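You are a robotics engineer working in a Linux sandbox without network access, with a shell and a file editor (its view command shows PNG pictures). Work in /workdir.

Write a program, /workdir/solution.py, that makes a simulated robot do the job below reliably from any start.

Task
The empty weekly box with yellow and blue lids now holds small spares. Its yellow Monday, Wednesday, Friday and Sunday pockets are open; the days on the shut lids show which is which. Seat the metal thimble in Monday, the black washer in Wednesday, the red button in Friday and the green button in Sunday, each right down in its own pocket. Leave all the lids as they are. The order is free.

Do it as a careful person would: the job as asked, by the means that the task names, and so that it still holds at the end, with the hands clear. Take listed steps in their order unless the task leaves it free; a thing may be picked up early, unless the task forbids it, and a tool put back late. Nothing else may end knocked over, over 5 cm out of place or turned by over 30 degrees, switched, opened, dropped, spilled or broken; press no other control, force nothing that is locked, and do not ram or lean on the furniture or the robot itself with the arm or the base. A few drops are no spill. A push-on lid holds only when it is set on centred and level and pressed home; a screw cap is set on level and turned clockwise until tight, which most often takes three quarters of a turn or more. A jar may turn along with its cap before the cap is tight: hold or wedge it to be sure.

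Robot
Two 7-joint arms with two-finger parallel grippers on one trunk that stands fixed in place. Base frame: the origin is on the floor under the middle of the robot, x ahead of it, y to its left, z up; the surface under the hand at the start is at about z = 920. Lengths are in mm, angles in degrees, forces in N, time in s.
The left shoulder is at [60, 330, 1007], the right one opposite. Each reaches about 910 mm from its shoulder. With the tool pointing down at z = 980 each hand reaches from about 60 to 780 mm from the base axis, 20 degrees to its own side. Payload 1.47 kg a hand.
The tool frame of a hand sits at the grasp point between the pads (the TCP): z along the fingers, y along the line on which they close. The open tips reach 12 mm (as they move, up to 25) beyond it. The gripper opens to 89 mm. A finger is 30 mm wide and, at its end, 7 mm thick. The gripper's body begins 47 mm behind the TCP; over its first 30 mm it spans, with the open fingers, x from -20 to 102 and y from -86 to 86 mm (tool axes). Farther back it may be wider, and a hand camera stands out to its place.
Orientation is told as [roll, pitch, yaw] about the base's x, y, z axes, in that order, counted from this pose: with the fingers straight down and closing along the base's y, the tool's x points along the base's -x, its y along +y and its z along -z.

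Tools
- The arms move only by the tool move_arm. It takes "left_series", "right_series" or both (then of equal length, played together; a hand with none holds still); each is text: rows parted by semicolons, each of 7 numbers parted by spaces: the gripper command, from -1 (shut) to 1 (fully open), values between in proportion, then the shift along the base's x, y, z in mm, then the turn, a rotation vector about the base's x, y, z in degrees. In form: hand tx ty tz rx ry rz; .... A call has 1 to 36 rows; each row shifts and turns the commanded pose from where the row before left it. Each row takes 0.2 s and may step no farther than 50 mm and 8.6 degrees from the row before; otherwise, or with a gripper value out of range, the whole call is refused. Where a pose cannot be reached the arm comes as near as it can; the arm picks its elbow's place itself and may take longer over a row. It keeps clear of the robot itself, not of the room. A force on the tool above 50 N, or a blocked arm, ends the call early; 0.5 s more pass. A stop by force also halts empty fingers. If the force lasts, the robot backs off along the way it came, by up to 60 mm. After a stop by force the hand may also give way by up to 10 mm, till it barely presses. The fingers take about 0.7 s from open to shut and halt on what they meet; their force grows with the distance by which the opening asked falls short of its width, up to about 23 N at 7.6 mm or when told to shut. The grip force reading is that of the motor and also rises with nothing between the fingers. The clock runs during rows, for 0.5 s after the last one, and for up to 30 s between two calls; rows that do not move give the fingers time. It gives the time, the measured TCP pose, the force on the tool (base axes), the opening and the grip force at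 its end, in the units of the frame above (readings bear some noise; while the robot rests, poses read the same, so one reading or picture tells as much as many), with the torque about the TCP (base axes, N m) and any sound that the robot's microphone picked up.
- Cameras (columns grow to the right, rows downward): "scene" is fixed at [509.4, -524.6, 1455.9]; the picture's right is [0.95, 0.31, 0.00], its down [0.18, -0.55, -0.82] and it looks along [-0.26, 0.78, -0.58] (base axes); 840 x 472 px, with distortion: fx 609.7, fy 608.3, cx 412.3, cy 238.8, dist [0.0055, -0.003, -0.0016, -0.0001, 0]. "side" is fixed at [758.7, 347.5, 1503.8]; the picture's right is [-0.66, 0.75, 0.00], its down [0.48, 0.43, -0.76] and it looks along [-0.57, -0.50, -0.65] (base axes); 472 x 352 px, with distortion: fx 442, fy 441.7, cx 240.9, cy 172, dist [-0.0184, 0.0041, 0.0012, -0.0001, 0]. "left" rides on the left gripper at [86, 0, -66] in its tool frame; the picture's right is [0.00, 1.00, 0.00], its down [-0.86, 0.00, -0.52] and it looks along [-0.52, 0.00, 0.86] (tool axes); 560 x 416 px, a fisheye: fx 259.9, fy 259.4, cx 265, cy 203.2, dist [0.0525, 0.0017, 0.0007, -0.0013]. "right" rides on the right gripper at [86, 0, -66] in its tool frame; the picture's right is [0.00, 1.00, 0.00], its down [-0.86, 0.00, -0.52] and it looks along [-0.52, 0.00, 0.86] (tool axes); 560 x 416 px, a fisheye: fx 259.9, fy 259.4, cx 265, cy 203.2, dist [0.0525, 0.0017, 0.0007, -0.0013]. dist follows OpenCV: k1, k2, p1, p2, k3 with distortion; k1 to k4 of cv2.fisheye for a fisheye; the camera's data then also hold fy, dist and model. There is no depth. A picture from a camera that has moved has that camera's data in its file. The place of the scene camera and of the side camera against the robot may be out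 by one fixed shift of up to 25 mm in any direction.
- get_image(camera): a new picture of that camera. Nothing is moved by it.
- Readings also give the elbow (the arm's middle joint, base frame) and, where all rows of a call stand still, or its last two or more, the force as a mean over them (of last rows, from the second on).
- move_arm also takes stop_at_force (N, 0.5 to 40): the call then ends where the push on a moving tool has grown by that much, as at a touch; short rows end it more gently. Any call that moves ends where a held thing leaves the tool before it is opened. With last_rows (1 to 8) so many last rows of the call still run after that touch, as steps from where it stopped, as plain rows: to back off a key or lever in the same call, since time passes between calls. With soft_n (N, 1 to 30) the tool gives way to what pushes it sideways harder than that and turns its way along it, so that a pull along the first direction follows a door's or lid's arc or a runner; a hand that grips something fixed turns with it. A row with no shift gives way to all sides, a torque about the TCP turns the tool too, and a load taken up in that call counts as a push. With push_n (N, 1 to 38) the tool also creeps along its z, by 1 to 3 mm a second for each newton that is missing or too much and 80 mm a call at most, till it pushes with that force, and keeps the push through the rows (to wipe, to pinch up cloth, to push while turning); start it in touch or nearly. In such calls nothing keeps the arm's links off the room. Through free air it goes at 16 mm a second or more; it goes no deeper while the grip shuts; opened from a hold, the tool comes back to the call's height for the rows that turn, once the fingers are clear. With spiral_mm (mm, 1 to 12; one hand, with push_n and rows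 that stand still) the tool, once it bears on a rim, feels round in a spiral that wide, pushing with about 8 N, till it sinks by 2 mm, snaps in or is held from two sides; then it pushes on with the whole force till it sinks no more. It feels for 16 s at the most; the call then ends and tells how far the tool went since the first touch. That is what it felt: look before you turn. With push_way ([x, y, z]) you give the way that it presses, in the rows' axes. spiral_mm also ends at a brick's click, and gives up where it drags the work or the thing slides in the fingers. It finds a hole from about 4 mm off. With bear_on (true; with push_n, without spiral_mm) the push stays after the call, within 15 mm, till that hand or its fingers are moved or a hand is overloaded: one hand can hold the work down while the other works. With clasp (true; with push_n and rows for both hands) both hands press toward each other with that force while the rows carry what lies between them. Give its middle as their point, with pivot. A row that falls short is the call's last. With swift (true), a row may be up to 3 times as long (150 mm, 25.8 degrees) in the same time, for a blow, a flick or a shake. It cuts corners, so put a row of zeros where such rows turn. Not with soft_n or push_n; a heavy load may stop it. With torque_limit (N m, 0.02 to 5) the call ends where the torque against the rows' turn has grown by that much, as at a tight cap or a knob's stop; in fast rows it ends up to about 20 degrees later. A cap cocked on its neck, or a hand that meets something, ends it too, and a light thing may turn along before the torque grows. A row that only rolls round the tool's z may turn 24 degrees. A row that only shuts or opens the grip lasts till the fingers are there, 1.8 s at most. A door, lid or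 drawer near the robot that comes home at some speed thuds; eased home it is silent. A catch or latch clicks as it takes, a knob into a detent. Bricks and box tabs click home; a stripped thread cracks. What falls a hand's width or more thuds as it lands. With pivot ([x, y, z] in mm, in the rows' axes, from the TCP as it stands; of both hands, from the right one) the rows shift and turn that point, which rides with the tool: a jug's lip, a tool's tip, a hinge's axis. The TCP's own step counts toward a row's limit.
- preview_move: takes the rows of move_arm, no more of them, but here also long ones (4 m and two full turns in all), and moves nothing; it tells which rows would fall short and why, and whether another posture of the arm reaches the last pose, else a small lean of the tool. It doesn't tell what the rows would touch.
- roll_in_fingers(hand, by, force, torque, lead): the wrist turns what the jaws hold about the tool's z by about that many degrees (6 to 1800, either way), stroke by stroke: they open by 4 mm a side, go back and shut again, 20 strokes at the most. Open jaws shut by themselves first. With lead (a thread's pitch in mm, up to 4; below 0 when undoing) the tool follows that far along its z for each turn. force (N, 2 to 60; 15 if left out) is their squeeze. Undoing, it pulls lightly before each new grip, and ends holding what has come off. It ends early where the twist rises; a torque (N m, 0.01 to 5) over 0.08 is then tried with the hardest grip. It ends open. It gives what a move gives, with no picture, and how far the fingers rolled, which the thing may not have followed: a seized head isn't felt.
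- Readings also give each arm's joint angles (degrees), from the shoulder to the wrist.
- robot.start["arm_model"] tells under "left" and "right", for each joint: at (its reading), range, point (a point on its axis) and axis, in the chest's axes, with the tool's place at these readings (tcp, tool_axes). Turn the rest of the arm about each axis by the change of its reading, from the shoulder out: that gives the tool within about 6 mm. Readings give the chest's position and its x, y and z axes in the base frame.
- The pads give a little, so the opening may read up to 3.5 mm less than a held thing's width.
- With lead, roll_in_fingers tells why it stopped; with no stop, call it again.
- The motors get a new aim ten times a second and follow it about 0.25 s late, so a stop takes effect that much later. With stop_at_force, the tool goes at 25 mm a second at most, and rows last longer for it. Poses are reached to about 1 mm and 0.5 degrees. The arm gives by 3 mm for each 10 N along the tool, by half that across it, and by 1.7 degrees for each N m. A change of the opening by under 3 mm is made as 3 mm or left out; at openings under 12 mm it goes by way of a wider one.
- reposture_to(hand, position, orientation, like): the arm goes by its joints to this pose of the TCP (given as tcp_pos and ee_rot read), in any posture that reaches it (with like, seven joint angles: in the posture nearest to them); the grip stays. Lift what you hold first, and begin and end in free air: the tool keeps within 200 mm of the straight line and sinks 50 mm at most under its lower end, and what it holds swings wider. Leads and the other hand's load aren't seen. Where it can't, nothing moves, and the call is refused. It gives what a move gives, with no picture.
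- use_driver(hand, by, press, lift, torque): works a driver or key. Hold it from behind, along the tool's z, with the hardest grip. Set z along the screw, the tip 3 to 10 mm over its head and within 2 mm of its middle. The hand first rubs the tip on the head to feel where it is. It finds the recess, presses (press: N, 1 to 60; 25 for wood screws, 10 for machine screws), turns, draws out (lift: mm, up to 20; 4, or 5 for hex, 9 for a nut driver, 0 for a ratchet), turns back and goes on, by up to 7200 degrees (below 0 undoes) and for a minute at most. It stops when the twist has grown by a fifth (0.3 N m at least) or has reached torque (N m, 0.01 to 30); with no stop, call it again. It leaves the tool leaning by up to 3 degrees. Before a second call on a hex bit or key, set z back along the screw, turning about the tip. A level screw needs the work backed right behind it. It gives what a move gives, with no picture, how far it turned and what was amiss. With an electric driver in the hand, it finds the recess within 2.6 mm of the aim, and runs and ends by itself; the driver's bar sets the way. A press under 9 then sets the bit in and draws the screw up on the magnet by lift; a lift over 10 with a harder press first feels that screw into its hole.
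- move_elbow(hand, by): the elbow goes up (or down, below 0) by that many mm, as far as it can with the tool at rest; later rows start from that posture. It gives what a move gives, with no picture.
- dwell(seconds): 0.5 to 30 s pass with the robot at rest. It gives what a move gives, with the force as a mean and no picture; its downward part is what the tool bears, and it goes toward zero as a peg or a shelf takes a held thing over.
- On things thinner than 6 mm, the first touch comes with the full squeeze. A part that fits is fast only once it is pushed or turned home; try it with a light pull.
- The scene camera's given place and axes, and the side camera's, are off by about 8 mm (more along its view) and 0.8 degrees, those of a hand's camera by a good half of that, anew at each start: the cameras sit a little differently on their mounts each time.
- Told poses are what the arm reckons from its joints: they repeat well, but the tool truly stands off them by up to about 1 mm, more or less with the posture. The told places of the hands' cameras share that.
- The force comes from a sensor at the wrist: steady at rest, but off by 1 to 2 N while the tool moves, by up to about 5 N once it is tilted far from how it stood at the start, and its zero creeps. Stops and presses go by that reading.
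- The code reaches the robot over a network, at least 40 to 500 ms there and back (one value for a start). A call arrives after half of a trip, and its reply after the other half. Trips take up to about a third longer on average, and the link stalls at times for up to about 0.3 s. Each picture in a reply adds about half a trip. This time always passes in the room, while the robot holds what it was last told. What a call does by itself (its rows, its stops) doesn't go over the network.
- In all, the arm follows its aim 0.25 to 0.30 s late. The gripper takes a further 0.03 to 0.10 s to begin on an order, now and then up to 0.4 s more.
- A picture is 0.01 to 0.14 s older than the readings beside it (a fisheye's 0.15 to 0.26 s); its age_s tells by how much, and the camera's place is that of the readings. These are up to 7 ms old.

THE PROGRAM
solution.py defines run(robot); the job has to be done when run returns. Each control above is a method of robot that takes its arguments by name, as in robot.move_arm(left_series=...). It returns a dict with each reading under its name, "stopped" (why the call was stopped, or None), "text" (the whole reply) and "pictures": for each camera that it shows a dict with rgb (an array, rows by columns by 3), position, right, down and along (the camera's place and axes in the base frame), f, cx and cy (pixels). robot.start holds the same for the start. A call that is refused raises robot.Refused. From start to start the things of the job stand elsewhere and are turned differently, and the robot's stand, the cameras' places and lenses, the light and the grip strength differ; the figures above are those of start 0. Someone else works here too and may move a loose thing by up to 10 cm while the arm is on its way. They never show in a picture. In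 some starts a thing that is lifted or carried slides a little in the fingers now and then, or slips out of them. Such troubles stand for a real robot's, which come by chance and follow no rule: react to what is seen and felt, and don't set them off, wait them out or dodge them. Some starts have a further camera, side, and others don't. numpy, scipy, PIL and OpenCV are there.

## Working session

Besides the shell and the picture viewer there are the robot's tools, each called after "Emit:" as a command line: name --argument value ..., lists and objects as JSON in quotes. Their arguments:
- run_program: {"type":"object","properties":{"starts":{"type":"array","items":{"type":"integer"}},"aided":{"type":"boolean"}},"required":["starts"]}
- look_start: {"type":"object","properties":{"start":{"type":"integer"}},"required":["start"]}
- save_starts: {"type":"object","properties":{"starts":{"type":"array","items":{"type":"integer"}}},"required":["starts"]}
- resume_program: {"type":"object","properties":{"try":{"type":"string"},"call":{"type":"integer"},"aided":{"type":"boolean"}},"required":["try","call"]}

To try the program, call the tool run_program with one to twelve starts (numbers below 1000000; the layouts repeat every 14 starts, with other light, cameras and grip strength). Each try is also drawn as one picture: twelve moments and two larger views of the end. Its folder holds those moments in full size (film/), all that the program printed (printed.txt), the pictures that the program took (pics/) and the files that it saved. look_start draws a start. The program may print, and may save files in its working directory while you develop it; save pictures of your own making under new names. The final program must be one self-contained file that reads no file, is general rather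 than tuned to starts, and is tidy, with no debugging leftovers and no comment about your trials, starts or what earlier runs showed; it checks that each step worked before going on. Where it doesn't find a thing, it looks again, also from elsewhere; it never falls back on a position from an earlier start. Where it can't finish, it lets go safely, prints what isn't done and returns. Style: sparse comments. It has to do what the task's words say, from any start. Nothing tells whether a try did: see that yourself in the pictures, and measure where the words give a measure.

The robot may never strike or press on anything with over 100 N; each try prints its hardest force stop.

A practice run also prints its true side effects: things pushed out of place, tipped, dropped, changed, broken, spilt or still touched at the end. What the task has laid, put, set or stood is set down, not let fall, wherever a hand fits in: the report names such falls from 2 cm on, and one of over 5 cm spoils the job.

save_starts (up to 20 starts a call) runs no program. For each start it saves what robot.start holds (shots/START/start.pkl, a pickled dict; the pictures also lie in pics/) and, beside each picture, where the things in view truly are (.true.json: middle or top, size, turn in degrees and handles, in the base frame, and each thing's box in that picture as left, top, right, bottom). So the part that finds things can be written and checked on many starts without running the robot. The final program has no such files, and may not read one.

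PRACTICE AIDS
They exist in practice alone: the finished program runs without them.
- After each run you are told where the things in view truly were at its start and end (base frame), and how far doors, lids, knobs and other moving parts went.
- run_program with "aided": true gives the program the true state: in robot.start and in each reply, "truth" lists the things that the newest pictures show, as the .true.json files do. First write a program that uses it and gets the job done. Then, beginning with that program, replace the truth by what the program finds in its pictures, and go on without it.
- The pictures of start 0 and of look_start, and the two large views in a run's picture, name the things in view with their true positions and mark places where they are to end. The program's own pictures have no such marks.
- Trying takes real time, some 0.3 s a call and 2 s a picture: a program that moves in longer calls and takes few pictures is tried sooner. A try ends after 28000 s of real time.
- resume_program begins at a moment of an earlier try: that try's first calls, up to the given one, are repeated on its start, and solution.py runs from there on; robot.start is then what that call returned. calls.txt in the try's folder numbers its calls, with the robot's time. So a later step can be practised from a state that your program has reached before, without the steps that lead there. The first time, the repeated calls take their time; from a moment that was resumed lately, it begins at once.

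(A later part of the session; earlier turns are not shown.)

Emit:
run_program --starts '[2002,2103,2204,2305,2406,2507,2608,2709,2810,2911,3012,3113]'

```text
start 2002: the program ran to its end; ended at 167 s after 114 calls; force stops 0; side effects: none; picture: runs/014_start2002/film.png
truly, at the start (base frame, mm): thimble middle [462.0, 157.0, 930.0], turned 177.0 degrees; monday morning cell top [469.0, 96.0, 922.0], turned -90.0 degrees; tap washer middle [376.0, -70.0, 922.0], turned -59.0 degrees; wednesday morning cell top [469.0, 32.0, 922.0], turned -90.0 degrees; red coat button middle [371.0, 14.0, 922.0], turned -44.0 degrees; friday morning cell top [469.0, -32.0, 922.0], turned -90.0 degrees; green coat button middle [358.0, -125.0, 922.0], turned -71.0 degrees; sunday morning cell top [469.0, -96.0, 922.0], turned -90.0 degrees; sunday morning lid middle [485.0, -96.0, 960.0], turned to 85.0 degrees (shut 0.0, open 85.0); bottle cork middle [380.0, -220.0, 937.0], turned -90.0 degrees; monday morning lid middle [485.0, 96.0, 960.0], turned to 85.0 degrees (shut 0.0, open 85.0); friday morning lid middle [485.0, -32.0, 960.0], turned to 85.0 degrees (shut 0.0, open 85.0); saturday morning lid middle [466.0, -64.0, 939.0], turned to -0.0 degrees (shut 0.0, open 85.0); wednesday morning lid middle [485.0, 32.0, 960.0], turned to 85.0 degrees (shut 0.0, open 85.0); tuesday morning lid middle [467.0, 64.0, 939.0], turned to -0.0 degrees (shut 0.0, open 85.0); sunday evening lid middle [513.0, -96.0, 939.0], turned to -0.0 degrees (shut 0.0, open 85.0)
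truly, at the end (base frame, mm): thimble middle [468.0, 91.0, 932.0], turned 170.0 degrees; monday morning cell top [469.0, 96.0, 922.0], turned -90.0 degrees; tap washer middle [469.0, 32.0, 924.0], turned -62.0 degrees; wednesday morning cell top [469.0, 32.0, 922.0], turned -90.0 degrees; red coat button middle [470.0, -31.0, 924.0], turned -46.0 degrees; friday morning cell top [469.0, -32.0, 922.0], turned -90.0 degrees; green coat button middle [467.0, -96.0, 924.0], turned -63.0 degrees; sunday morning cell top [469.0, -96.0, 922.0], turned -90.0 degrees; bottle cork middle [380.0, -220.0, 937.0], turned -90.0 degrees; kitchen scale tare button middle [374.0, 645.0, 939.0], slid to -0.0 (shut 0.0, open 2.0); chilled lamb cube middle [601.0, 450.0, 937.0], turned 180.0 degrees; brass pestle middle [572.0, -238.0, 936.0], turned 179.0 degrees; sour cherry middle [612.0, -451.0, 934.0], turned 139.0 degrees; sunday morning lid middle [485.0, -96.0, 960.0], turned to 85.0 degrees (shut 0.0, open 85.0); monday morning lid middle [485.0, 96.0, 960.0], turned to 85.0 degrees (shut 0.0, open 85.0); walnut middle [612.0, 281.0, 939.0], turned -144.0 degrees
truly, parts that move: sunday morning lid turns from 0 (shut) to 85 (open) degrees: 85 at the start, 85 to 85 on the way, 85 at the end; monday morning lid turns from 0 (shut) to 85 (open) degrees: 85 at the start, 85 to 85 on the way, 85 at the end; friday morning lid turns from 0 (shut) to 85 (open) degrees: 85 at the start, 85 to 85 on the way, 85 at the end; saturday morning lid turns from 0 (shut) to 85 (open) degrees: -0 at the start, -0 to -0 on the way, -0 at the end; wednesday morning lid turns from 0 (shut) to 85 (open) degrees: 85 at the start, 85 to 85 on the way, 85 at the end; tuesday morning lid turns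 from 0 (shut) to 85 (open) degrees: -0 at the start, -0 to -0 on the way, -0 at the end; sunday evening lid turns from 0 (shut) to 85 (open) degrees: -0 at the start, -0 to -0 on the way, -0 at the end; monday evening lid turns from 0 (shut) to 85 (open) degrees: -0 at the start, -0 to -0 on the way, -0 at the end
All four things are seated.

start 2103: the program ran to its end; ended at 203 s after 123 calls; force stops 0; side effects: none; picture: runs/014_start2103/film.png
truly, at the start (base frame, mm): thimble middle [395.0, 44.0, 930.0], turned -156.0 degrees; monday morning cell top [519.0, 46.0, 922.0], turned -90.0 degrees; tap washer middle [363.0, -104.0, 922.0], turned -62.0 degrees; wednesday morning cell top [519.0, -18.0, 922.0], turned -90.0 degrees; red coat button middle [397.0, -19.0, 922.0], turned 17.0 degrees; friday morning cell top [519.0, -82.0, 922.0], turned -90.0 degrees; green coat button middle [369.0, -230.0, 922.0], turned 37.0 degrees; sunday morning cell top [519.0, -146.0, 922.0], turned -90.0 degrees; bottle cork middle [430.0, -270.0, 937.0], turned -90.0 degrees; sunday morning lid middle [535.0, -146.0, 960.0], turned to 85.0 degrees (shut 0.0, open 85.0); monday morning lid middle [535.0, 46.0, 960.0], turned to 85.0 degrees (shut 0.0, open 85.0); saturday morning lid middle [516.0, -114.0, 939.0], turned to -0.0 degrees (shut 0.0, open 85.0); friday morning lid middle [535.0, -82.0, 960.0], turned to 85.0 degrees (shut 0.0, open 85.0); tuesday morning lid middle [517.0, 14.0, 939.0], turned to -0.0 degrees (shut 0.0, open 85.0); wednesday morning lid middle [535.0, -18.0, 960.0], turned to 85.0 degrees (shut 0.0, open 85.0); thursday morning lid middle [516.0, -50.0, 939.0], turned to -0.0 degrees (shut 0.0, open 85.0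)
truly, at the end (base frame, mm): thimble middle [523.0, 51.0, 932.0], turned -149.0 degrees; monday morning cell top [519.0, 46.0, 922.0], turned -90.0 degrees; tap washer middle [519.0, -18.0, 924.0], turned -63.0 degrees; wednesday morning cell top [519.0, -18.0, 922.0], turned -90.0 degrees; red coat button middle [516.0, -81.0, 924.0], turned 7.0 degrees; friday morning cell top [519.0, -82.0, 922.0], turned -90.0 degrees; green coat button middle [518.0, -144.0, 924.0], turned 39.0 degrees; sunday morning cell top [519.0, -146.0, 922.0], turned -90.0 degrees; bottle cork middle [430.0, -270.0, 937.0], turned -90.0 degrees; kitchen scale tare button middle [424.0, 595.0, 939.0], slid to -0.0 (shut 0.0, open 2.0); sunday morning lid middle [535.0, -146.0, 960.0], turned to 85.0 degrees (shut 0.0, open 85.0); brass pestle middle [622.0, -288.0, 936.0], turned 179.0 degrees; saturday morning lid middle [516.0, -114.0, 939.0], turned to -0.0 degrees (shut 0.0, open 85.0); kitchen scale middle [510.0, 650.0, 929.0], turned -90.0 degrees; sunday evening lid middle [563.0, -146.0, 939.0], turned to -0.0 degrees (shut 0.0, open 85.0); chilled lamb cube middle [651.0, 400.0, 937.0], turned 180.0 degrees
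truly, parts that move: sunday morning lid turns from 0 (shut) to 85 (open) degrees: 85 at the start, 85 to 85 on the way, 85 at the end; monday morning lid turns from 0 (shut) to 85 (open) degrees: 85 at the start, 85 to 85 on the way, 85 at the end; saturday morning lid turns from 0 (shut) to 85 (open) degrees: -0 at the start, -0 to -0 on the way, -0 at the end; friday morning lid turns from 0 (shut) to 85 (open) degrees: 85 at the start, 85 to 85 on the way, 85 at the end; tuesday morning lid turns from 0 (shut) to 85 (open) degrees: -0 at the start, -0 to -0 on the way, -0 at the end; wednesday morning lid turns from 0 (shut) to 85 (open) degrees: 85 at the start, 85 to 85 on the way, 85 at the end; thursday morning lid turns from 0 (shut) to 85 (open) degrees: -0 at the start, -0 to -0 on the way, -0 at the end; monday evening lid turns from 0 (shut) to 85 (open) degrees: -0 at the start, -0 to -0 on the way, -0 at the end
All four things are seated.

start 2204: the program ran to its end; ended at 186 s after 120 calls; force stops 0; side effects: none; picture: runs/014_start2204/film.png
truly, at the start (base frame, mm): thimble middle [380.0, 189.0, 930.0], turned -86.0 degrees; monday morning cell top [519.0, 96.0, 922.0], turned -90.0 degrees; tap washer middle [466.0, 23.0, 922.0], turned 58.0 degrees; wednesday morning cell top [519.0, 32.0, 922.0], turned -90.0 degrees; red coat button middle [452.0, 104.0, 922.0], turned -28.0 degrees; friday morning cell top [519.0, -32.0, 922.0], turned -90.0 degrees; green coat button middle [409.0, -146.0, 922.0], turned 136.0 degrees; sunday morning cell top [519.0, -96.0, 922.0], turned -90.0 degrees; bottle cork middle [430.0, -220.0, 937.0], turned -90.0 degrees; sunday morning lid middle [535.0, -96.0, 960.0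], turned to 85.0 degrees (shut 0.0, open 85.0); saturday morning lid middle [517.0, -64.0, 939.0], turned to -0.0 degrees (shut 0.0, open 85.0); friday morning lid middle [535.0, -32.0, 960.0], turned to 85.0 degrees (shut 0.0, open 85.0); monday morning lid middle [535.0, 96.0, 960.0], turned to 85.0 degrees (shut 0.0, open 85.0); sunday evening lid middle [564.0, -96.0, 939.0], turned to -0.0 degrees (shut 0.0, open 85.0); thursday morning lid middle [517.0, 0.0, 939.0], turned to -0.0 degrees (shut 0.0, open 85.0); saturday evening lid middle [564.0, -64.0, 939.0], turned to -0.0 degrees (shut 0.0, open 85.0)
truly, at the end (base frame, mm): thimble middle [518.0, 96.0, 932.0], turned -81.0 degrees; monday morning cell top [519.0, 96.0, 922.0], turned -90.0 degrees; tap washer middle [518.0, 32.0, 924.0], turned 59.0 degrees; wednesday morning cell top [519.0, 32.0, 922.0], turned -90.0 degrees; red coat button middle [518.0, -31.0, 924.0], turned -27.0 degrees; friday morning cell top [519.0, -32.0, 922.0], turned -90.0 degrees; green coat button middle [517.0, -94.0, 924.0], turned 135.0 degrees; sunday morning cell top [519.0, -96.0, 922.0], turned -90.0 degrees; bottle cork middle [430.0, -220.0, 937.0], turned -90.0 degrees; brass pestle middle [623.0, -238.0, 936.0], turned 179.0 degrees; monday morning lid middle [535.0, 96.0, 960.0], turned to 85.0 degrees (shut 0.0, open 85.0); sunday morning lid middle [535.0, -96.0, 960.0], turned to 85.0 degrees (shut 0.0, open 85.0); chilled lamb cube middle [651.0, 450.0, 937.0], turned 180.0 degrees; sour cherry middle [662.0, -451.0, 934.0], turned 139.0 degrees; walnut middle [662.0, 282.0, 939.0], turned -144.0 degrees; walnut middle [648.0, 238.0, 939.0], turned -72.0 degrees
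truly, parts that move: sunday morning lid turns from 0 (shut) to 85 (open) degrees: 85 at the start, 85 to 85 on the way, 85 at the end; saturday morning lid turns from 0 (shut) to 85 (open) degrees: -0 at the start, -0 to -0 on the way, -0 at the end; friday morning lid turns from 0 (shut) to 85 (open) degrees: 85 at the start, 85 to 85 on the way, 85 at the end; monday morning lid turns from 0 (shut) to 85 (open) degrees: 85 at the start, 85 to 85 on the way, 85 at the end; sunday evening lid turns from 0 (shut) to 85 (open) degrees: -0 at the start, -0 to -0 on the way, -0 at the end; thursday morning lid turns from 0 (shut) to 85 (open) degrees: -0 at the start, -0 to -0 on the way, -0 at the end; saturday evening lid turns from 0 (shut) to 85 (open) degrees: -0 at the start, -0 to -0 on the way, -0 at the end; tuesday morning lid turns from 0 (shut) to 85 (open) degrees: -0 at the start, -0 to -0 on the way, -0 at the end
All four things are seated.

start 2305: the program ran to its end; ended at 197 s after 156 calls; force stops 0; side effects: none; picture: runs/014_start2305/film.png
truly, at the start (base frame, mm): thimble middle [362.0, 69.0, 930.0], turned 26.0 degrees; monday morning cell top [519.0, 96.0, 922.0], turned -90.0 degrees; tap washer middle [392.0, -6.0, 922.0], turned 109.0 degrees; wednesday morning cell top [519.0, 32.0, 922.0], turned -90.0 degrees; red coat button middle [453.0, 20.0, 922.0], turned 0.0 degrees; friday morning cell top [519.0, -32.0, 922.0], turned -90.0 degrees; green coat button middle [411.0, -67.0, 922.0], turned 22.0 degrees; sunday morning cell top [519.0, -96.0, 922.0], turned -90.0 degrees; bottle cork middle [430.0, -220.0, 937.0], turned -90.0 degrees; sunday morning lid middle [535.0, -96.0, 960.0], turned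 to 85.0 degrees (shut 0.0, open 85.0); saturday morning lid middle [517.0, -64.0, 939.0], turned to -0.0 degrees (shut 0.0, open 85.0); friday morning lid middle [535.0, -32.0, 960.0], turned to 85.0 degrees (shut 0.0, open 85.0); thursday morning lid middle [517.0, 0.0, 939.0], turned to -0.0 degrees (shut 0.0, open 85.0); sunday evening lid middle [564.0, -96.0, 939.0], turned to -0.0 degrees (shut 0.0, open 85.0); saturday evening lid middle [564.0, -64.0, 939.0], turned to -0.0 degrees (shut 0.0, open 85.0); wednesday morning lid middle [535.0, 32.0, 960.0], turned to 85.0 degrees (shut 0.0, open 85.0)
truly, at the end (base frame, mm): thimble middle [520.0, 90.0, 932.0], turned 26.0 degrees; monday morning cell top [519.0, 96.0, 922.0], turned -90.0 degrees; tap washer middle [518.0, 33.0, 924.0], turned 109.0 degrees; wednesday morning cell top [519.0, 32.0, 922.0], turned -90.0 degrees; red coat button middle [518.0, -30.0, 924.0], turned -10.0 degrees; friday morning cell top [519.0, -32.0, 922.0], turned -90.0 degrees; green coat button middle [518.0, -95.0, 924.0], turned 25.0 degrees; sunday morning cell top [519.0, -96.0, 922.0], turned -90.0 degrees; bottle cork middle [430.0, -220.0, 937.0], turned -90.0 degrees; kitchen scale tare button middle [424.0, 645.0, 939.0], slid to -0.0 (shut 0.0, open 2.0); brass pestle middle [623.0, -238.0, 936.0], turned 179.0 degrees; monday morning lid middle [535.0, 96.0, 960.0], turned to 85.0 degrees (shut 0.0, open 85.0); sunday morning lid middle [535.0, -96.0, 960.0], turned to 85.0 degrees (shut 0.0, open 85.0); chilled lamb cube middle [651.0, 450.0, 937.0], turned 180.0 degrees; sour cherry middle [662.0, -451.0, 934.0], turned 139.0 degrees; walnut middle [662.0, 282.0, 939.0], turned -144.0 degrees
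truly, parts that move: sunday morning lid turns from 0 (shut) to 85 (open) degrees: 85 at the start, 85 to 85 on the way, 85 at the end; saturday morning lid turns from 0 (shut) to 85 (open) degrees: -0 at the start, -0 to -0 on the way, -0 at the end; friday morning lid turns from 0 (shut) to 85 (open) degrees: 85 at the start, 85 to 85 on the way, 85 at the end; thursday morning lid turns from 0 (shut) to 85 (open) degrees: -0 at the start, -0 to -0 on the way, -0 at the end; sunday evening lid turns from 0 (shut) to 85 (open) degrees: -0 at the start, -0 to -0 on the way, -0 at the end; saturday evening lid turns from 0 (shut) to 85 (open) degrees: -0 at the start, -0 to -0 on the way, -0 at the end; wednesday morning lid turns from 0 (shut) to 85 (open) degrees: 85 at the start, 85 to 85 on the way, 85 at the end; monday morning lid turns from 0 (shut) to 85 (open) degrees: 85 at the start, 85 to 85 on the way, 85 at the end
red button: it is no longer where it was seen
green button: it slipped out of the fingers
All four things are seated.

start 2406: the program ran to its end; ended at 174 s after 122 calls; force stops 0; side effects: none; picture: runs/014_start2406/film.png
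truly, at the start (base frame, mm): thimble middle [494.0, 184.0, 930.0], turned 57.0 degrees; monday morning cell top [519.0, 96.0, 922.0], turned -90.0 degrees; tap washer middle [402.0, -14.0, 922.0], turned -92.0 degrees; wednesday morning cell top [519.0, 32.0, 922.0], turned -90.0 degrees; red coat button middle [385.0, 91.0, 922.0], turned 65.0 degrees; friday morning cell top [519.0, -32.0, 922.0], turned -90.0 degrees; green coat button middle [449.0, -168.0, 922.0], turned 41.0 degrees; sunday morning cell top [519.0, -96.0, 922.0], turned -90.0 degrees; sunday morning lid middle [535.0, -96.0, 960.0], turned to 85.0 degrees (shut 0.0, open 85.0); bottle cork middle [430.0, -220.0, 937.0], turned -90.0 degrees; saturday morning lid middle [517.0, -64.0, 939.0], turned to -0.0 degrees (shut 0.0, open 85.0); friday morning lid middle [535.0, -32.0, 960.0], turned to 85.0 degrees (shut 0.0, open 85.0); thursday morning lid middle [517.0, 0.0, 939.0], turned to -0.0 degrees (shut 0.0, open 85.0); sunday evening lid middle [564.0, -96.0, 939.0], turned to -0.0 degrees (shut 0.0, open 85.0); wednesday morning lid middle [535.0, 32.0, 960.0], turned to 85.0 degrees (shut 0.0, open 85.0); saturday evening lid middle [564.0, -64.0, 939.0], turned to -0.0 degrees (shut 0.0, open 85.0)
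truly, at the end (base frame, mm): thimble middle [518.0, 91.0, 932.0], turned 62.0 degrees; monday morning cell top [519.0, 96.0, 922.0], turned -90.0 degrees; tap washer middle [519.0, 32.0, 924.0], turned -94.0 degrees; wednesday morning cell top [519.0, 32.0, 922.0], turned -90.0 degrees; red coat button middle [517.0, -31.0, 924.0], turned 64.0 degrees; friday morning cell top [519.0, -32.0, 922.0], turned -90.0 degrees; green coat button middle [516.0, -96.0, 924.0], turned 45.0 degrees; sunday morning cell top [519.0, -96.0, 922.0], turned -90.0 degrees; bottle cork middle [430.0, -220.0, 937.0], turned -90.0 degrees; brass pestle middle [623.0, -238.0, 936.0], turned 179.0 degrees; sunday morning lid middle [535.0, -96.0, 960.0], turned to 85.0 degrees (shut 0.0, open 85.0); monday morning lid middle [535.0, 96.0, 960.0], turned to 85.0 degrees (shut 0.0, open 85.0); chilled lamb cube middle [651.0, 450.0, 937.0], turned 180.0 degrees; sour cherry middle [662.0, -451.0, 934.0], turned 139.0 degrees; walnut middle [662.0, 282.0, 939.0], turned -144.0 degrees; walnut middle [648.0, 238.0, 939.0], turned -72.0 degrees
truly, parts that move: sunday morning lid turns from 0 (shut) to 85 (open) degrees: 85 at the start, 85 to 85 on the way, 85 at the end; saturday morning lid turns from 0 (shut) to 85 (open) degrees: -0 at the start, -0 to -0 on the way, -0 at the end; friday morning lid turns from 0 (shut) to 85 (open) degrees: 85 at the start, 85 to 85 on the way, 85 at the end; thursday morning lid turns from 0 (shut) to 85 (open) degrees: -0 at the start, -0 to -0 on the way, -0 at the end; sunday evening lid turns from 0 (shut) to 85 (open) degrees: -0 at the start, -0 to -0 on the way, -0 at the end; wednesday morning lid turns from 0 (shut) to 85 (open) degrees: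 85 at the start, 85 to 85 on the way, 85 at the end; saturday evening lid turns from 0 (shut) to 85 (open) degrees: -0 at the start, -0 to -0 on the way, -0 at the end; monday morning lid turns from 0 (shut) to 85 (open) degrees: 85 at the start, 85 to 85 on the way, 85 at the end
All four things are seated.

start 2507: the program ran to its end; ended at 174 s after 112 calls; force stops 0; side effects: none; picture: runs/014_start2507/film.png
truly, at the start (base frame, mm): thimble middle [425.0, 266.0, 930.0], turned 46.0 degrees; monday morning cell top [469.0, 146.0, 922.0], turned -90.0 degrees; tap washer middle [356.0, 12.0, 922.0], turned 59.0 degrees; wednesday morning cell top [469.0, 82.0, 922.0], turned -90.0 degrees; red coat button middle [342.0, 171.0, 922.0], turned 39.0 degrees; friday morning cell top [469.0, 18.0, 922.0], turned -90.0 degrees; green coat button middle [396.0, -31.0, 922.0], turned 47.0 degrees; sunday morning cell top [469.0, -46.0, 922.0], turned -90.0 degrees; monday morning lid middle [485.0, 146.0, 960.0], turned to 85.0 degrees (shut 0.0, open 85.0); tuesday morning lid middle [467.0, 114.0, 939.0], turned to -0.0 degrees (shut 0.0, open 85.0); wednesday morning lid middle [485.0, 82.0, 960.0], turned to 85.0 degrees (shut 0.0, open 85.0); sunday morning lid middle [485.0, -46.0, 960.0], turned to 85.0 degrees (shut 0.0, open 85.0); monday evening lid middle [514.0, 146.0, 939.0], turned to -0.0 degrees (shut 0.0, open 85.0); friday morning lid middle [485.0, 18.0, 960.0], turned to 85.0 degrees (shut 0.0, open 85.0); tuesday evening lid middle [514.0, 114.0, 939.0], turned to -0.0 degrees (shut 0.0, open 85.0); thursday morning lid middle [467.0, 50.0, 939.0], turned to -0.0 degrees (shut 0.0, open 85.0)
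truly, at the end (base frame, mm): thimble middle [466.0, 149.0, 932.0], turned 44.0 degrees; monday morning cell top [469.0, 146.0, 922.0], turned -90.0 degrees; tap washer middle [469.0, 83.0, 924.0], turned 62.0 degrees; wednesday morning cell top [469.0, 82.0, 922.0], turned -90.0 degrees; red coat button middle [466.0, 18.0, 924.0], turned 42.0 degrees; friday morning cell top [469.0, 18.0, 922.0], turned -90.0 degrees; green coat button middle [469.0, -48.0, 924.0], turned 45.0 degrees; sunday morning cell top [469.0, -46.0, 922.0], turned -90.0 degrees; bottle cork middle [380.0, -170.0, 937.0], turned -90.0 degrees; monday morning lid middle [485.0, 146.0, 960.0], turned to 85.0 degrees (shut 0.0, open 85.0); walnut middle [598.0, 288.0, 939.0], turned -72.0 degrees; tuesday morning lid middle [467.0, 114.0, 939.0], turned to -0.0 degrees (shut 0.0, open 85.0); sour cherry middle [612.0, -401.0, 934.0], turned 139.0 degrees; walnut middle [612.0, 332.0, 939.0], turned -144.0 degrees; monday evening lid middle [514.0, 146.0, 939.0], turned to -0.0 degrees (shut 0.0, open 85.0); sour cherry middle [614.0, -427.0, 934.0], turned -119.0 degrees
truly, parts that move: monday morning lid turns from 0 (shut) to 85 (open) degrees: 85 at the start, 85 to 85 on the way, 85 at the end; tuesday morning lid turns from 0 (shut) to 85 (open) degrees: -0 at the start, -0 to -0 on the way, -0 at the end; wednesday morning lid turns from 0 (shut) to 85 (open) degrees: 85 at the start, 85 to 85 on the way, 85 at the end; sunday morning lid turns from 0 (shut) to 85 (open) degrees: 85 at the start, 85 to 85 on the way, 85 at the end; monday evening lid turns from 0 (shut) to 85 (open) degrees: -0 at the start, -0 to -0 on the way, -0 at the end; friday morning lid turns from 0 (shut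) to 85 (open) degrees: 85 at the start, 85 to 85 on the way, 85 at the end; tuesday evening lid turns from 0 (shut) to 85 (open) degrees: -0 at the start, -0 to -0 on the way, -0 at the end; thursday morning lid turns from 0 (shut) to 85 (open) degrees: -0 at the start, -0 to -0 on the way, -0 at the end
All four things are seated.

start 2608: the program ran to its end; ended at 149 s after 122 calls; force stops 0; side effects: none; picture: runs/014_start2608/film.png
truly, at the start (base frame, mm): thimble middle [434.0, 131.0, 930.0], turned -52.0 degrees; monday morning cell top [569.0, 46.0, 922.0], turned -90.0 degrees; tap washer middle [467.0, -32.0, 922.0], turned -148.0 degrees; wednesday morning cell top [569.0, -18.0, 922.0], turned -90.0 degrees; red coat button middle [431.0, 40.0, 922.0], turned -146.0 degrees; friday morning cell top [569.0, -82.0, 922.0], turned -90.0 degrees; green coat button middle [567.0, -195.0, 922.0], turned 115.0 degrees; sunday morning cell top [569.0, -146.0, 922.0], turned -90.0 degrees; bottle cork middle [480.0, -270.0, 937.0], turned -90.0 degrees; monday morning lid middle [585.0, 46.0, 960.0], turned to 85.0 degrees (shut 0.0, open 85.0); tuesday morning lid middle [567.0, 14.0, 939.0], turned to -0.0 degrees (shut 0.0, open 85.0); wednesday morning lid middle [585.0, -18.0, 960.0], turned to 85.0 degrees (shut 0.0, open 85.0); sunday morning lid middle [585.0, -146.0, 960.0], turned to 85.0 degrees (shut 0.0, open 85.0); monday evening lid middle [614.0, 46.0, 939.0], turned to -0.0 degrees (shut 0.0, open 85.0); saturday morning lid middle [566.0, -114.0, 939.0], turned to -0.0 degrees (shut 0.0, open 85.0); thursday morning lid middle [566.0, -50.0, 939.0], turned to -0.0 degrees (shut 0.0, open 85.0)
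truly, at the end (base frame, mm): thimble middle [565.0, 46.0, 932.0], turned -46.0 degrees; monday morning cell top [569.0, 46.0, 922.0], turned -90.0 degrees; tap washer middle [568.0, -19.0, 924.0], turned -152.0 degrees; wednesday morning cell top [569.0, -18.0, 922.0], turned -90.0 degrees; red coat button middle [568.0, -84.0, 924.0], turned -175.0 degrees; friday morning cell top [569.0, -82.0, 922.0], turned -90.0 degrees; green coat button middle [566.0, -148.0, 924.0], turned -153.0 degrees; sunday morning cell top [569.0, -146.0, 922.0], turned -90.0 degrees; bottle cork middle [480.0, -270.0, 937.0], turned -90.0 degrees; kitchen scale tare button middle [474.0, 595.0, 939.0], slid to -0.0 (shut 0.0, open 2.0); sunday morning lid middle [585.0, -146.0, 960.0], turned to 85.0 degrees (shut 0.0, open 85.0); saturday morning lid middle [566.0, -114.0, 939.0], turned to -0.0 degrees (shut 0.0, open 85.0); kitchen scale middle [560.0, 650.0, 929.0], turned -90.0 degrees; brass pestle middle [672.0, -288.0, 936.0], turned 179.0 degrees; sunday evening lid middle [613.0, -146.0, 939.0], turned to -0.0 degrees (shut 0.0, open 85.0)
truly, parts that move: monday morning lid turns from 0 (shut) to 85 (open) degrees: 85 at the start, 85 to 85 on the way, 85 at the end; tuesday morning lid turns from 0 (shut) to 85 (open) degrees: -0 at the start, -0 to -0 on the way, -0 at the end; wednesday morning lid turns from 0 (shut) to 85 (open) degrees: 85 at the start, 85 to 85 on the way, 85 at the end; sunday morning lid turns from 0 (shut) to 85 (open) degrees: 85 at the start, 85 to 85 on the way, 85 at the end; monday evening lid turns from 0 (shut) to 85 (open) degrees: -0 at the start, -0 to -0 on the way, -0 at the end; saturday morning lid turns from 0 (shut) to 85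 (open) degrees: -0 at the start, -0 to -0 on the way, -0 at the end; thursday morning lid turns from 0 (shut) to 85 (open) degrees: -0 at the start, -0 to -0 on the way, -0 at the end; tuesday evening lid turns from 0 (shut) to 85 (open) degrees: -0 at the start, -0 to -0 on the way, -0 at the end
All four things are seated.

start 2709: the program ran to its end; ended at 152 s after 124 calls; force stops 0; side effects: none; picture: runs/014_start2709/film.png
truly, at the start (base frame, mm): thimble middle [405.0, 95.0, 930.0], turned 120.0 degrees; monday morning cell top [519.0, 96.0, 922.0], turned -90.0 degrees; tap washer middle [389.0, 28.0, 922.0], turned 75.0 degrees; wednesday morning cell top [519.0, 32.0, 922.0], turned -90.0 degrees; red coat button middle [463.0, 47.0, 922.0], turned -81.0 degrees; friday morning cell top [519.0, -32.0, 922.0], turned -90.0 degrees; green coat button middle [394.0, -11.0, 922.0], turned 47.0 degrees; sunday morning cell top [519.0, -96.0, 922.0], turned -90.0 degrees; monday morning lid middle [535.0, 96.0, 960.0], turned to 85.0 degrees (shut 0.0, open 85.0); tuesday morning lid middle [517.0, 64.0, 939.0], turned to -0.0 degrees (shut 0.0, open 85.0); wednesday morning lid middle [535.0, 32.0, 960.0], turned to 85.0 degrees (shut 0.0, open 85.0); monday evening lid middle [564.0, 96.0, 939.0], turned to -0.0 degrees (shut 0.0, open 85.0); thursday morning lid middle [517.0, 0.0, 939.0], turned to -0.0 degrees (shut 0.0, open 85.0); tuesday evening lid middle [564.0, 64.0, 939.0], turned to -0.0 degrees (shut 0.0, open 85.0); sunday morning lid middle [535.0, -96.0, 960.0], turned to 85.0 degrees (shut 0.0, open 85.0); bottle cork middle [430.0, -220.0, 937.0], turned -90.0 degrees
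truly, at the end (base frame, mm): thimble middle [520.0, 94.0, 932.0], turned 131.0 degrees; monday morning cell top [519.0, 96.0, 922.0], turned -90.0 degrees; tap washer middle [519.0, 32.0, 924.0], turned 105.0 degrees; wednesday morning cell top [519.0, 32.0, 922.0], turned -90.0 degrees; red coat button middle [518.0, -34.0, 924.0], turned -80.0 degrees; friday morning cell top [519.0, -32.0, 922.0], turned -90.0 degrees; green coat button middle [518.0, -94.0, 924.0], turned 47.0 degrees; sunday morning cell top [519.0, -96.0, 922.0], turned -90.0 degrees; bottle cork middle [430.0, -220.0, 937.0], turned -90.0 degrees; monday morning lid middle [535.0, 96.0, 960.0], turned to 85.0 degrees (shut 0.0, open 85.0); brass pestle middle [623.0, -238.0, 936.0], turned 179.0 degrees; sunday morning lid middle [535.0, -96.0, 960.0], turned to 85.0 degrees (shut 0.0, open 85.0); chilled lamb cube middle [651.0, 450.0, 937.0], turned 180.0 degrees; sour cherry middle [662.0, -451.0, 934.0], turned 139.0 degrees; walnut middle [662.0, 282.0, 939.0], turned -144.0 degrees; walnut middle [648.0, 238.0, 939.0], turned -72.0 degrees
truly, parts that move: monday morning lid turns from 0 (shut) to 85 (open) degrees: 85 at the start, 85 to 85 on the way, 85 at the end; tuesday morning lid turns from 0 (shut) to 85 (open) degrees: -0 at the start, -0 to -0 on the way, -0 at the end; wednesday morning lid turns from 0 (shut) to 85 (open) degrees: 85 at the start, 85 to 85 on the way, 85 at the end; monday evening lid turns from 0 (shut) to 85 (open) degrees: -0 at the start, -0 to -0 on the way, -0 at the end; thursday morning lid turns from 0 (shut) to 85 (open) degrees: -0 at the start, -0 to -0 on the way, -0 at the end; tuesday evening lid turns from 0 (shut) to 85 (open) degrees: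 -0 at the start, -0 to -0 on the way, -0 at the end; sunday morning lid turns from 0 (shut) to 85 (open) degrees: 85 at the start, 85 to 85 on the way, 85 at the end; wednesday evening lid turns from 0 (shut) to 85 (open) degrees: -0 at the start, -0 to -0 on the way, -0 at the end
All four things are seated.

start 2810: the program ran to its end; ended at 155 s after 119 calls; force stops 0; side effects: none; picture: runs/014_start2810/film.png
truly, at the start (base frame, mm): thimble middle [510.0, 155.0, 930.0], turned 163.0 degrees; monday morning cell top [569.0, 146.0, 922.0], turned -90.0 degrees; tap washer middle [435.0, 8.0, 922.0], turned 55.0 degrees; wednesday morning cell top [569.0, 82.0, 922.0], turned -90.0 degrees; red coat button middle [428.0, 80.0, 922.0], turned -87.0 degrees; friday morning cell top [569.0, 18.0, 922.0], turned -90.0 degrees; green coat button middle [501.0, -13.0, 922.0], turned -79.0 degrees; sunday morning cell top [569.0, -46.0, 922.0], turned -90.0 degrees; bottle cork middle [480.0, -170.0, 937.0], turned -90.0 degrees; sunday morning lid middle [585.0, -46.0, 960.0], turned to 85.0 degrees (shut 0.0, open 85.0); monday morning lid middle [585.0, 146.0, 960.0], turned to 85.0 degrees (shut 0.0, open 85.0); tuesday morning lid middle [567.0, 114.0, 939.0], turned to -0.0 degrees (shut 0.0, open 85.0); saturday morning lid middle [567.0, -14.0, 939.0], turned to -0.0 degrees (shut 0.0, open 85.0); wednesday morning lid middle [585.0, 82.0, 960.0], turned to 85.0 degrees (shut 0.0, open 85.0); friday morning lid middle [585.0, 18.0, 960.0], turned to 85.0 degrees (shut 0.0, open 85.0); thursday morning lid middle [567.0, 50.0, 939.0], turned to -0.0 degrees (shut 0.0, open 85.0)
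truly, at the end (base frame, mm): thimble middle [576.0, 144.0, 932.0], turned 133.0 degrees; monday morning cell top [569.0, 146.0, 922.0], turned -90.0 degrees; tap washer middle [568.0, 82.0, 924.0], turned 57.0 degrees; wednesday morning cell top [569.0, 82.0, 922.0], turned -90.0 degrees; red coat button middle [566.0, 20.0, 924.0], turned -73.0 degrees; friday morning cell top [569.0, 18.0, 922.0], turned -90.0 degrees; green coat button middle [569.0, -45.0, 924.0], turned -80.0 degrees; sunday morning cell top [569.0, -46.0, 922.0], turned -90.0 degrees; bottle cork middle [480.0, -170.0, 937.0], turned -90.0 degrees; monday morning lid middle [585.0, 146.0, 960.0], turned to 85.0 degrees (shut 0.0, open 85.0); kitchen scale tare button middle [474.0, 695.0, 939.0], slid to -0.0 (shut 0.0, open 2.0); tuesday morning lid middle [566.0, 114.0, 939.0], turned to -0.0 degrees (shut 0.0, open 85.0); monday evening lid middle [613.0, 146.0, 939.0], turned to -0.0 degrees (shut 0.0, open 85.0)
truly, parts that move: sunday morning lid turns from 0 (shut) to 85 (open) degrees: 85 at the start, 85 to 85 on the way, 85 at the end; monday morning lid turns from 0 (shut) to 85 (open) degrees: 85 at the start, 85 to 85 on the way, 85 at the end; tuesday morning lid turns from 0 (shut) to 85 (open) degrees: -0 at the start, -0 to -0 on the way, -0 at the end; saturday morning lid turns from 0 (shut) to 85 (open) degrees: -0 at the start, -0 to -0 on the way, -0 at the end; wednesday morning lid turns from 0 (shut) to 85 (open) degrees: 85 at the start, 85 to 85 on the way, 85 at the end; friday morning lid turns from 0 (shut) to 85 (open) degrees: 85 at the start, 85 to 85 on the way, 85 at the end; thursday morning lid turns from 0 (shut) to 85 (open) degrees: -0 at the start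, -0 to -0 on the way, -0 at the end; monday evening lid turns from 0 (shut) to 85 (open) degrees: -0 at the start, -0 to -0 on the way, -0 at the end
All four things are seated.

start 2911: the program ran to its end; ended at 158 s after 121 calls; force stops 0; side effects: none; picture: runs/014_start2911/film.png
truly, at the start (base frame, mm): thimble middle [447.0, 24.0, 930.0], turned -38.0 degrees; monday morning cell top [569.0, 46.0, 922.0], turned -90.0 degrees; tap washer middle [509.0, -72.0, 922.0], turned -101.0 degrees; wednesday morning cell top [569.0, -18.0, 922.0], turned -90.0 degrees; red coat button middle [457.0, -36.0, 922.0], turned -18.0 degrees; friday morning cell top [569.0, -82.0, 922.0], turned -90.0 degrees; green coat button middle [577.0, -203.0, 922.0], turned -52.0 degrees; sunday morning cell top [569.0, -146.0, 922.0], turned -90.0 degrees; monday morning lid middle [585.0, 46.0, 960.0], turned to 85.0 degrees (shut 0.0, open 85.0); tuesday morning lid middle [567.0, 14.0, 939.0], turned to -0.0 degrees (shut 0.0, open 85.0); wednesday morning lid middle [585.0, -18.0, 960.0], turned to 85.0 degrees (shut 0.0, open 85.0); thursday morning lid middle [567.0, -50.0, 939.0], turned to -0.0 degrees (shut 0.0, open 85.0); monday evening lid middle [614.0, 46.0, 939.0], turned to -0.0 degrees (shut 0.0, open 85.0); bottle cork middle [480.0, -270.0, 937.0], turned -90.0 degrees; tuesday evening lid middle [614.0, 14.0, 939.0], turned to -0.0 degrees (shut 0.0, open 85.0); friday morning lid middle [585.0, -82.0, 960.0], turned to 85.0 degrees (shut 0.0, open 85.0)
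truly, at the end (base frame, mm): thimble middle [577.0, 48.0, 932.0], turned -17.0 degrees; monday morning cell top [569.0, 46.0, 922.0], turned -90.0 degrees; tap washer middle [569.0, -18.0, 924.0], turned -99.0 degrees; wednesday morning cell top [569.0, -18.0, 922.0], turned -90.0 degrees; red coat button middle [567.0, -83.0, 924.0], turned -16.0 degrees; friday morning cell top [569.0, -82.0, 922.0], turned -90.0 degrees; green coat button middle [565.0, -143.0, 924.0], turned -81.0 degrees; sunday morning cell top [569.0, -146.0, 922.0], turned -90.0 degrees; bottle cork middle [480.0, -270.0, 937.0], turned -90.0 degrees; kitchen scale tare button middle [474.0, 595.0, 939.0], slid to -0.0 (shut 0.0, open 2.0); sunday morning lid middle [585.0, -146.0, 960.0], turned to 85.0 degrees (shut 0.0, open 85.0); saturday morning lid middle [566.0, -114.0, 939.0], turned to -0.0 degrees (shut 0.0, open 85.0); kitchen scale middle [560.0, 650.0, 929.0], turned -90.0 degrees; brass pestle middle [673.0, -288.0, 936.0], turned 179.0 degrees; sunday evening lid middle [614.0, -146.0, 939.0], turned to -0.0 degrees (shut 0.0, open 85.0)
truly, parts that move: monday morning lid turns from 0 (shut) to 85 (open) degrees: 85 at the start, 85 to 85 on the way, 85 at the end; tuesday morning lid turns from 0 (shut) to 85 (open) degrees: -0 at the start, -0 to -0 on the way, -0 at the end; wednesday morning lid turns from 0 (shut) to 85 (open) degrees: 85 at the start, 85 to 85 on the way, 85 at the end; thursday morning lid turns from 0 (shut) to 85 (open) degrees: -0 at the start, -0 to -0 on the way, -0 at the end; monday evening lid turns from 0 (shut) to 85 (open) degrees: -0 at the start, -0 to -0 on the way, -0 at the end; tuesday evening lid turns from 0 (shut) to 85 (open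) degrees: -0 at the start, -0 to -0 on the way, -0 at the end; friday morning lid turns from 0 (shut) to 85 (open) degrees: 85 at the start, 85 to 85 on the way, 85 at the end; wednesday evening lid turns from 0 (shut) to 85 (open) degrees: -0 at the start, -0 to -0 on the way, -0 at the end
All four things are seated.

start 3012: the program ran to its end; ended at 153 s after 126 calls; force stops 0; side effects: none; picture: runs/014_start3012/film.png
truly, at the start (base frame, mm): thimble middle [438.0, 20.0, 930.0], turned 72.0 degrees; monday morning cell top [569.0, 46.0, 922.0], turned -90.0 degrees; tap washer middle [447.0, -80.0, 922.0], turned -91.0 degrees; wednesday morning cell top [569.0, -18.0, 922.0], turned -90.0 degrees; red coat button middle [478.0, -37.0, 922.0], turned 76.0 degrees; friday morning cell top [569.0, -82.0, 922.0], turned -90.0 degrees; green coat button middle [451.0, -230.0, 922.0], turned 168.0 degrees; sunday morning cell top [569.0, -146.0, 922.0], turned -90.0 degrees; bottle cork middle [480.0, -270.0, 937.0], turned -90.0 degrees; sunday morning lid middle [585.0, -146.0, 960.0], turned to 85.0 degrees (shut 0.0, open 85.0); saturday morning lid middle [566.0, -114.0, 939.0], turned to -0.0 degrees (shut 0.0, open 85.0); friday morning lid middle [585.0, -82.0, 960.0], turned to 85.0 degrees (shut 0.0, open 85.0); thursday morning lid middle [566.0, -50.0, 939.0], turned to -0.0 degrees (shut 0.0, open 85.0); wednesday morning lid middle [585.0, -18.0, 960.0], turned to 85.0 degrees (shut 0.0, open 85.0); sunday evening lid middle [613.0, -146.0, 939.0], turned to -0.0 degrees (shut 0.0, open 85.0); saturday evening lid middle [613.0, -114.0, 939.0], turned to -0.0 degrees (shut 0.0, open 85.0)
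truly, at the end (base frame, mm): thimble middle [569.0, 51.0, 932.0], turned 80.0 degrees; monday morning cell top [569.0, 46.0, 922.0], turned -90.0 degrees; tap washer middle [570.0, -19.0, 924.0], turned -92.0 degrees; wednesday morning cell top [569.0, -18.0, 922.0], turned -90.0 degrees; red coat button middle [569.0, -84.0, 924.0], turned 81.0 degrees; friday morning cell top [569.0, -82.0, 922.0], turned -90.0 degrees; green coat button middle [569.0, -145.0, 924.0], turned 169.0 degrees; sunday morning cell top [569.0, -146.0, 922.0], turned -90.0 degrees; bottle cork middle [480.0, -270.0, 937.0], turned -90.0 degrees; kitchen scale tare button middle [474.0, 595.0, 939.0], slid to -0.0 (shut 0.0, open 2.0); sunday morning lid middle [585.0, -146.0, 960.0], turned to 85.0 degrees (shut 0.0, open 85.0); saturday morning lid middle [566.0, -114.0, 939.0], turned to -0.0 degrees (shut 0.0, open 85.0); kitchen scale middle [560.0, 650.0, 929.0], turned -90.0 degrees; brass pestle middle [672.0, -288.0, 936.0], turned 179.0 degrees; sunday evening lid middle [613.0, -146.0, 939.0], turned to -0.0 degrees (shut 0.0, open 85.0)
truly, parts that move: sunday morning lid turns from 0 (shut) to 85 (open) degrees: 85 at the start, 85 to 85 on the way, 85 at the end; saturday morning lid turns from 0 (shut) to 85 (open) degrees: -0 at the start, -0 to -0 on the way, -0 at the end; friday morning lid turns from 0 (shut) to 85 (open) degrees: 85 at the start, 85 to 85 on the way, 85 at the end; thursday morning lid turns from 0 (shut) to 85 (open) degrees: -0 at the start, -0 to -0 on the way, -0 at the end; wednesday morning lid turns from 0 (shut) to 85 (open) degrees: 85 at the start, 85 to 85 on the way, 85 at the end; sunday evening lid turns from 0 (shut) to 85 (open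) degrees: -0 at the start, -0 to -0 on the way, -0 at the end; saturday evening lid turns from 0 (shut) to 85 (open) degrees: -0 at the start, -0 to -0 on the way, -0 at the end; monday morning lid turns from 0 (shut) to 85 (open) degrees: 85 at the start, 85 to 85 on the way, 85 at the end
All four things are seated.

start 3113: the program ran to its end; ended at 195 s after 132 calls; force stops 0; side effects: none; picture: runs/014_start3113/film.png
truly, at the start (base frame, mm): thimble middle [571.0, 131.0, 930.0], turned 142.0 degrees; monday morning cell top [519.0, 46.0, 922.0], turned -90.0 degrees; tap washer middle [470.0, -78.0, 922.0], turned -113.0 degrees; wednesday morning cell top [519.0, -18.0, 922.0], turned -90.0 degrees; red coat button middle [408.0, 32.0, 922.0], turned -80.0 degrees; friday morning cell top [519.0, -82.0, 922.0], turned -90.0 degrees; green coat button middle [535.0, -193.0, 922.0], turned -85.0 degrees; sunday morning cell top [519.0, -146.0, 922.0], turned -90.0 degrees; bottle cork middle [430.0, -270.0, 937.0], turned -90.0 degrees; sunday morning lid middle [535.0, -146.0, 960.0], turned to 85.0 degrees (shut 0.0, open 85.0); saturday morning lid middle [516.0, -114.0, 939.0], turned to -0.0 degrees (shut 0.0, open 85.0); friday morning lid middle [535.0, -82.0, 960.0], turned to 85.0 degrees (shut 0.0, open 85.0); thursday morning lid middle [516.0, -50.0, 939.0], turned to -0.0 degrees (shut 0.0, open 85.0); sunday evening lid middle [563.0, -146.0, 939.0], turned to -0.0 degrees (shut 0.0, open 85.0); wednesday morning lid middle [535.0, -18.0, 960.0], turned to 85.0 degrees (shut 0.0, open 85.0); saturday evening lid middle [563.0, -114.0, 939.0], turned to -0.0 degrees (shut 0.0, open 85.0)
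truly, at the end (base frame, mm): thimble middle [516.0, 43.0, 932.0], turned 140.0 degrees; monday morning cell top [519.0, 46.0, 922.0], turned -90.0 degrees; tap washer middle [518.0, -19.0, 924.0], turned -116.0 degrees; wednesday morning cell top [519.0, -18.0, 922.0], turned -90.0 degrees; red coat button middle [518.0, -81.0, 924.0], turned -82.0 degrees; friday morning cell top [519.0, -82.0, 922.0], turned -90.0 degrees; green coat button middle [517.0, -145.0, 924.0], turned 9.0 degrees; sunday morning cell top [519.0, -146.0, 922.0], turned -90.0 degrees; bottle cork middle [430.0, -270.0, 937.0], turned -90.0 degrees; kitchen scale tare button middle [424.0, 595.0, 939.0], slid to -0.0 (shut 0.0, open 2.0); sunday morning lid middle [535.0, -146.0, 960.0], turned to 85.0 degrees (shut 0.0, open 85.0); brass pestle middle [622.0, -288.0, 936.0], turned 179.0 degrees; saturday morning lid middle [516.0, -114.0, 939.0], turned to -0.0 degrees (shut 0.0, open 85.0); kitchen scale middle [510.0, 650.0, 929.0], turned -90.0 degrees; sunday evening lid middle [563.0, -146.0, 939.0], turned to -0.0 degrees (shut 0.0, open 85.0); chilled lamb cube middle [651.0, 400.0, 937.0], turned 180.0 degrees
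truly, parts that move: sunday morning lid turns from 0 (shut) to 85 (open) degrees: 85 at the start, 85 to 85 on the way, 85 at the end; saturday morning lid turns from 0 (shut) to 85 (open) degrees: -0 at the start, -0 to -0 on the way, -0 at the end; friday morning lid turns from 0 (shut) to 85 (open) degrees: 85 at the start, 85 to 85 on the way, 85 at the end; thursday morning lid turns from 0 (shut) to 85 (open) degrees: -0 at the start, -0 to -0 on the way, -0 at the end; sunday evening lid turns from 0 (shut) to 85 (open) degrees: -0 at the start, -0 to -0 on the way, -0 at the end; wednesday morning lid turns from 0 (shut) to 85 (open) degrees: 85 at the start, 85 to 85 on the way, 85 at the end; saturday evening lid turns from 0 (shut) to 85 (open) degrees: -0 at the start, -0 to -0 on the way, -0 at the end; monday morning lid turns from 0 (shut) to 85 (open) degrees: 85 at the start, 85 to 85 on the way, 85 at the end
red button: it is no longer where it was seen
All four things are seated.
```

```bash
cd /workdir/dev; python3 marg.py 014; cp vis.py vis_ok1.py; cp ctl.py ctl_ok1.py; grep -h "STOP.*held" ../runs/014*/out.txt | cut -c1-140
```

```text
014_start2002: | cal4 z-0.2 (t0.0 w16.5 g18 r21.4) (t0.0 w22.0 g8 [5.5 0.2] r21.7) (t0.0 w24.4 g19 None r21.3) (t0.3 w24.4 g18 [ 5.8 -0. ] r22.0) 
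014_start2103: | cal4 z0.8 (t0.4 w16.6 g17 r22.8) (t0.2 w21.6 g9 [5.5 1.3] r22.0) | cal4 z0.2 (t0.1 w24.8 g17 [8. 1.5] r22.1)  HIGH(t0.4 w24.5 g18 [5.2 1.2] r21.7) 
014_start2204: | cal4 z0.5 (t0.2 w16.3 g18 r21.6) (t0.1 w22.1 g9 [6. 0.2] r21.5) (t0.2 w24.3 g18 [6.3 0.2] r22.0) | cal4 z0.3 (t0.4 w24.3 g17 [ 5.7 -0.7] r21.6) 
014_start2305: | cal4 z0.1 ?(t0.3 w16.3 g18 r21.2) _(t0.2 w22.1 g8 None r22.0) ? <<it is no longer where it was seen>> _(t0.3 w24.3 g18 [5.5 0.5] r21.9) | cal4 z0.3 (t-0.2 w24.3 g18 [ 5.5 -0.7] STOP:carry  <<it slipped out of the fingers>>  NOTIN)  NOTIN) (t-0.2 w24.3 g17 [ 6.2 -0.5] r21.7) 
014_start2406: | cal4 z0.6 (t0.2 w16.4 g18 r21.6) _(t0.0 w22.0 g10 [5.7 0.2] r21.9) (t0.3 w24.4 g18 [5.5 0.7] r21.6) | cal4 z0.3 (t0.0 w24.4 g17 [ 7.2 -0. ] r20.7) 
014_start2507: | cal4 z0.0 (t0.5 w16.4 g17 r21.4) (t0.3 w21.6 g10 [5.2 0.7] r22.1) (t0.4 w24.4 g17 None r22.4) (t-0.1 w24.4 g18 [5.5 1.7] r21.3) 
014_start2608: | cal4 z-1.3 (t1.0 w16.3 g18 r22.5) | cal4 z0.8 (t0.3 w22.1 g10 [5.7 1. ] r21.9) (t0.4 w24.4 g18 [5.2 1.7] r22.5) (t0.4 w24.4 g18 [9. 1.] r22.4) 
014_start2709: | cal4 z0.1 ?(t0.6 w16.5 g19 r22.4) (t0.6 w21.9 g8 [4.2 0.2] r21.8) (t0.7 w24.3 g17 [4.5 1. ] r21.9) | cal4 z0.5 (t0.8 w24.3 g18 [ 5.7 -0.5] r22.4) 
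014_start2810: | cal4 z0.6 (t0.2 w16.4 g19 r21.6) (t-0.2 w22.0 g9 [ 5.5 -0.5] r21.4) (t0.1 w24.5 g18 None r22.2) | cal4 z0.1 (t0.2 w24.5 g18 [ 5.5 -1. ] r21.9) 
014_start2911: | cal4 z0.1 (t0.2 w16.3 g18 r21.8) | cal4 z0.2 (t0.5 w21.6 g10 [5. 0.5] r22.7) (t0.5 w24.8 g18 [5.8 1.3] r22.5) (t0.5 w24.3 g18 [7.5 1.2] r22.2) 
014_start3012: | cal4 z-1.5 _(t0.4 w16.6 g18 r21.4) | cal4 z0.4 (t-0.5 w22.0 g10 [5.3 0.3] r20.8) (t-0.3 w24.5 g18 None r21.2)  HIGH(t-0.5 w24.5 g18 [5.8 0. ] r20.3) 
014_start3113: | cal4 z0.1 (t-0.2 w16.4 g18 r21.1) (t-0.3 w21.6 g9 [6.3 0.2] r21.6) | cal4 z-0.3 ? <<it is no longer where it was seen>> (t-0.2 w24.5 g18 None r21.0) ?(t0.1 w24.5 g18 [ 6.5 -0.5] r22.0) 
carry put_in r 157.8 [456.7 -95.9 967.9] err [-0.5  0.1 -0.3] yaw 0.1 F [ 0.2 -0.1 -0.2] w 22.7 gf 0.1 STOP stopped in row 2 (right hand): t
```

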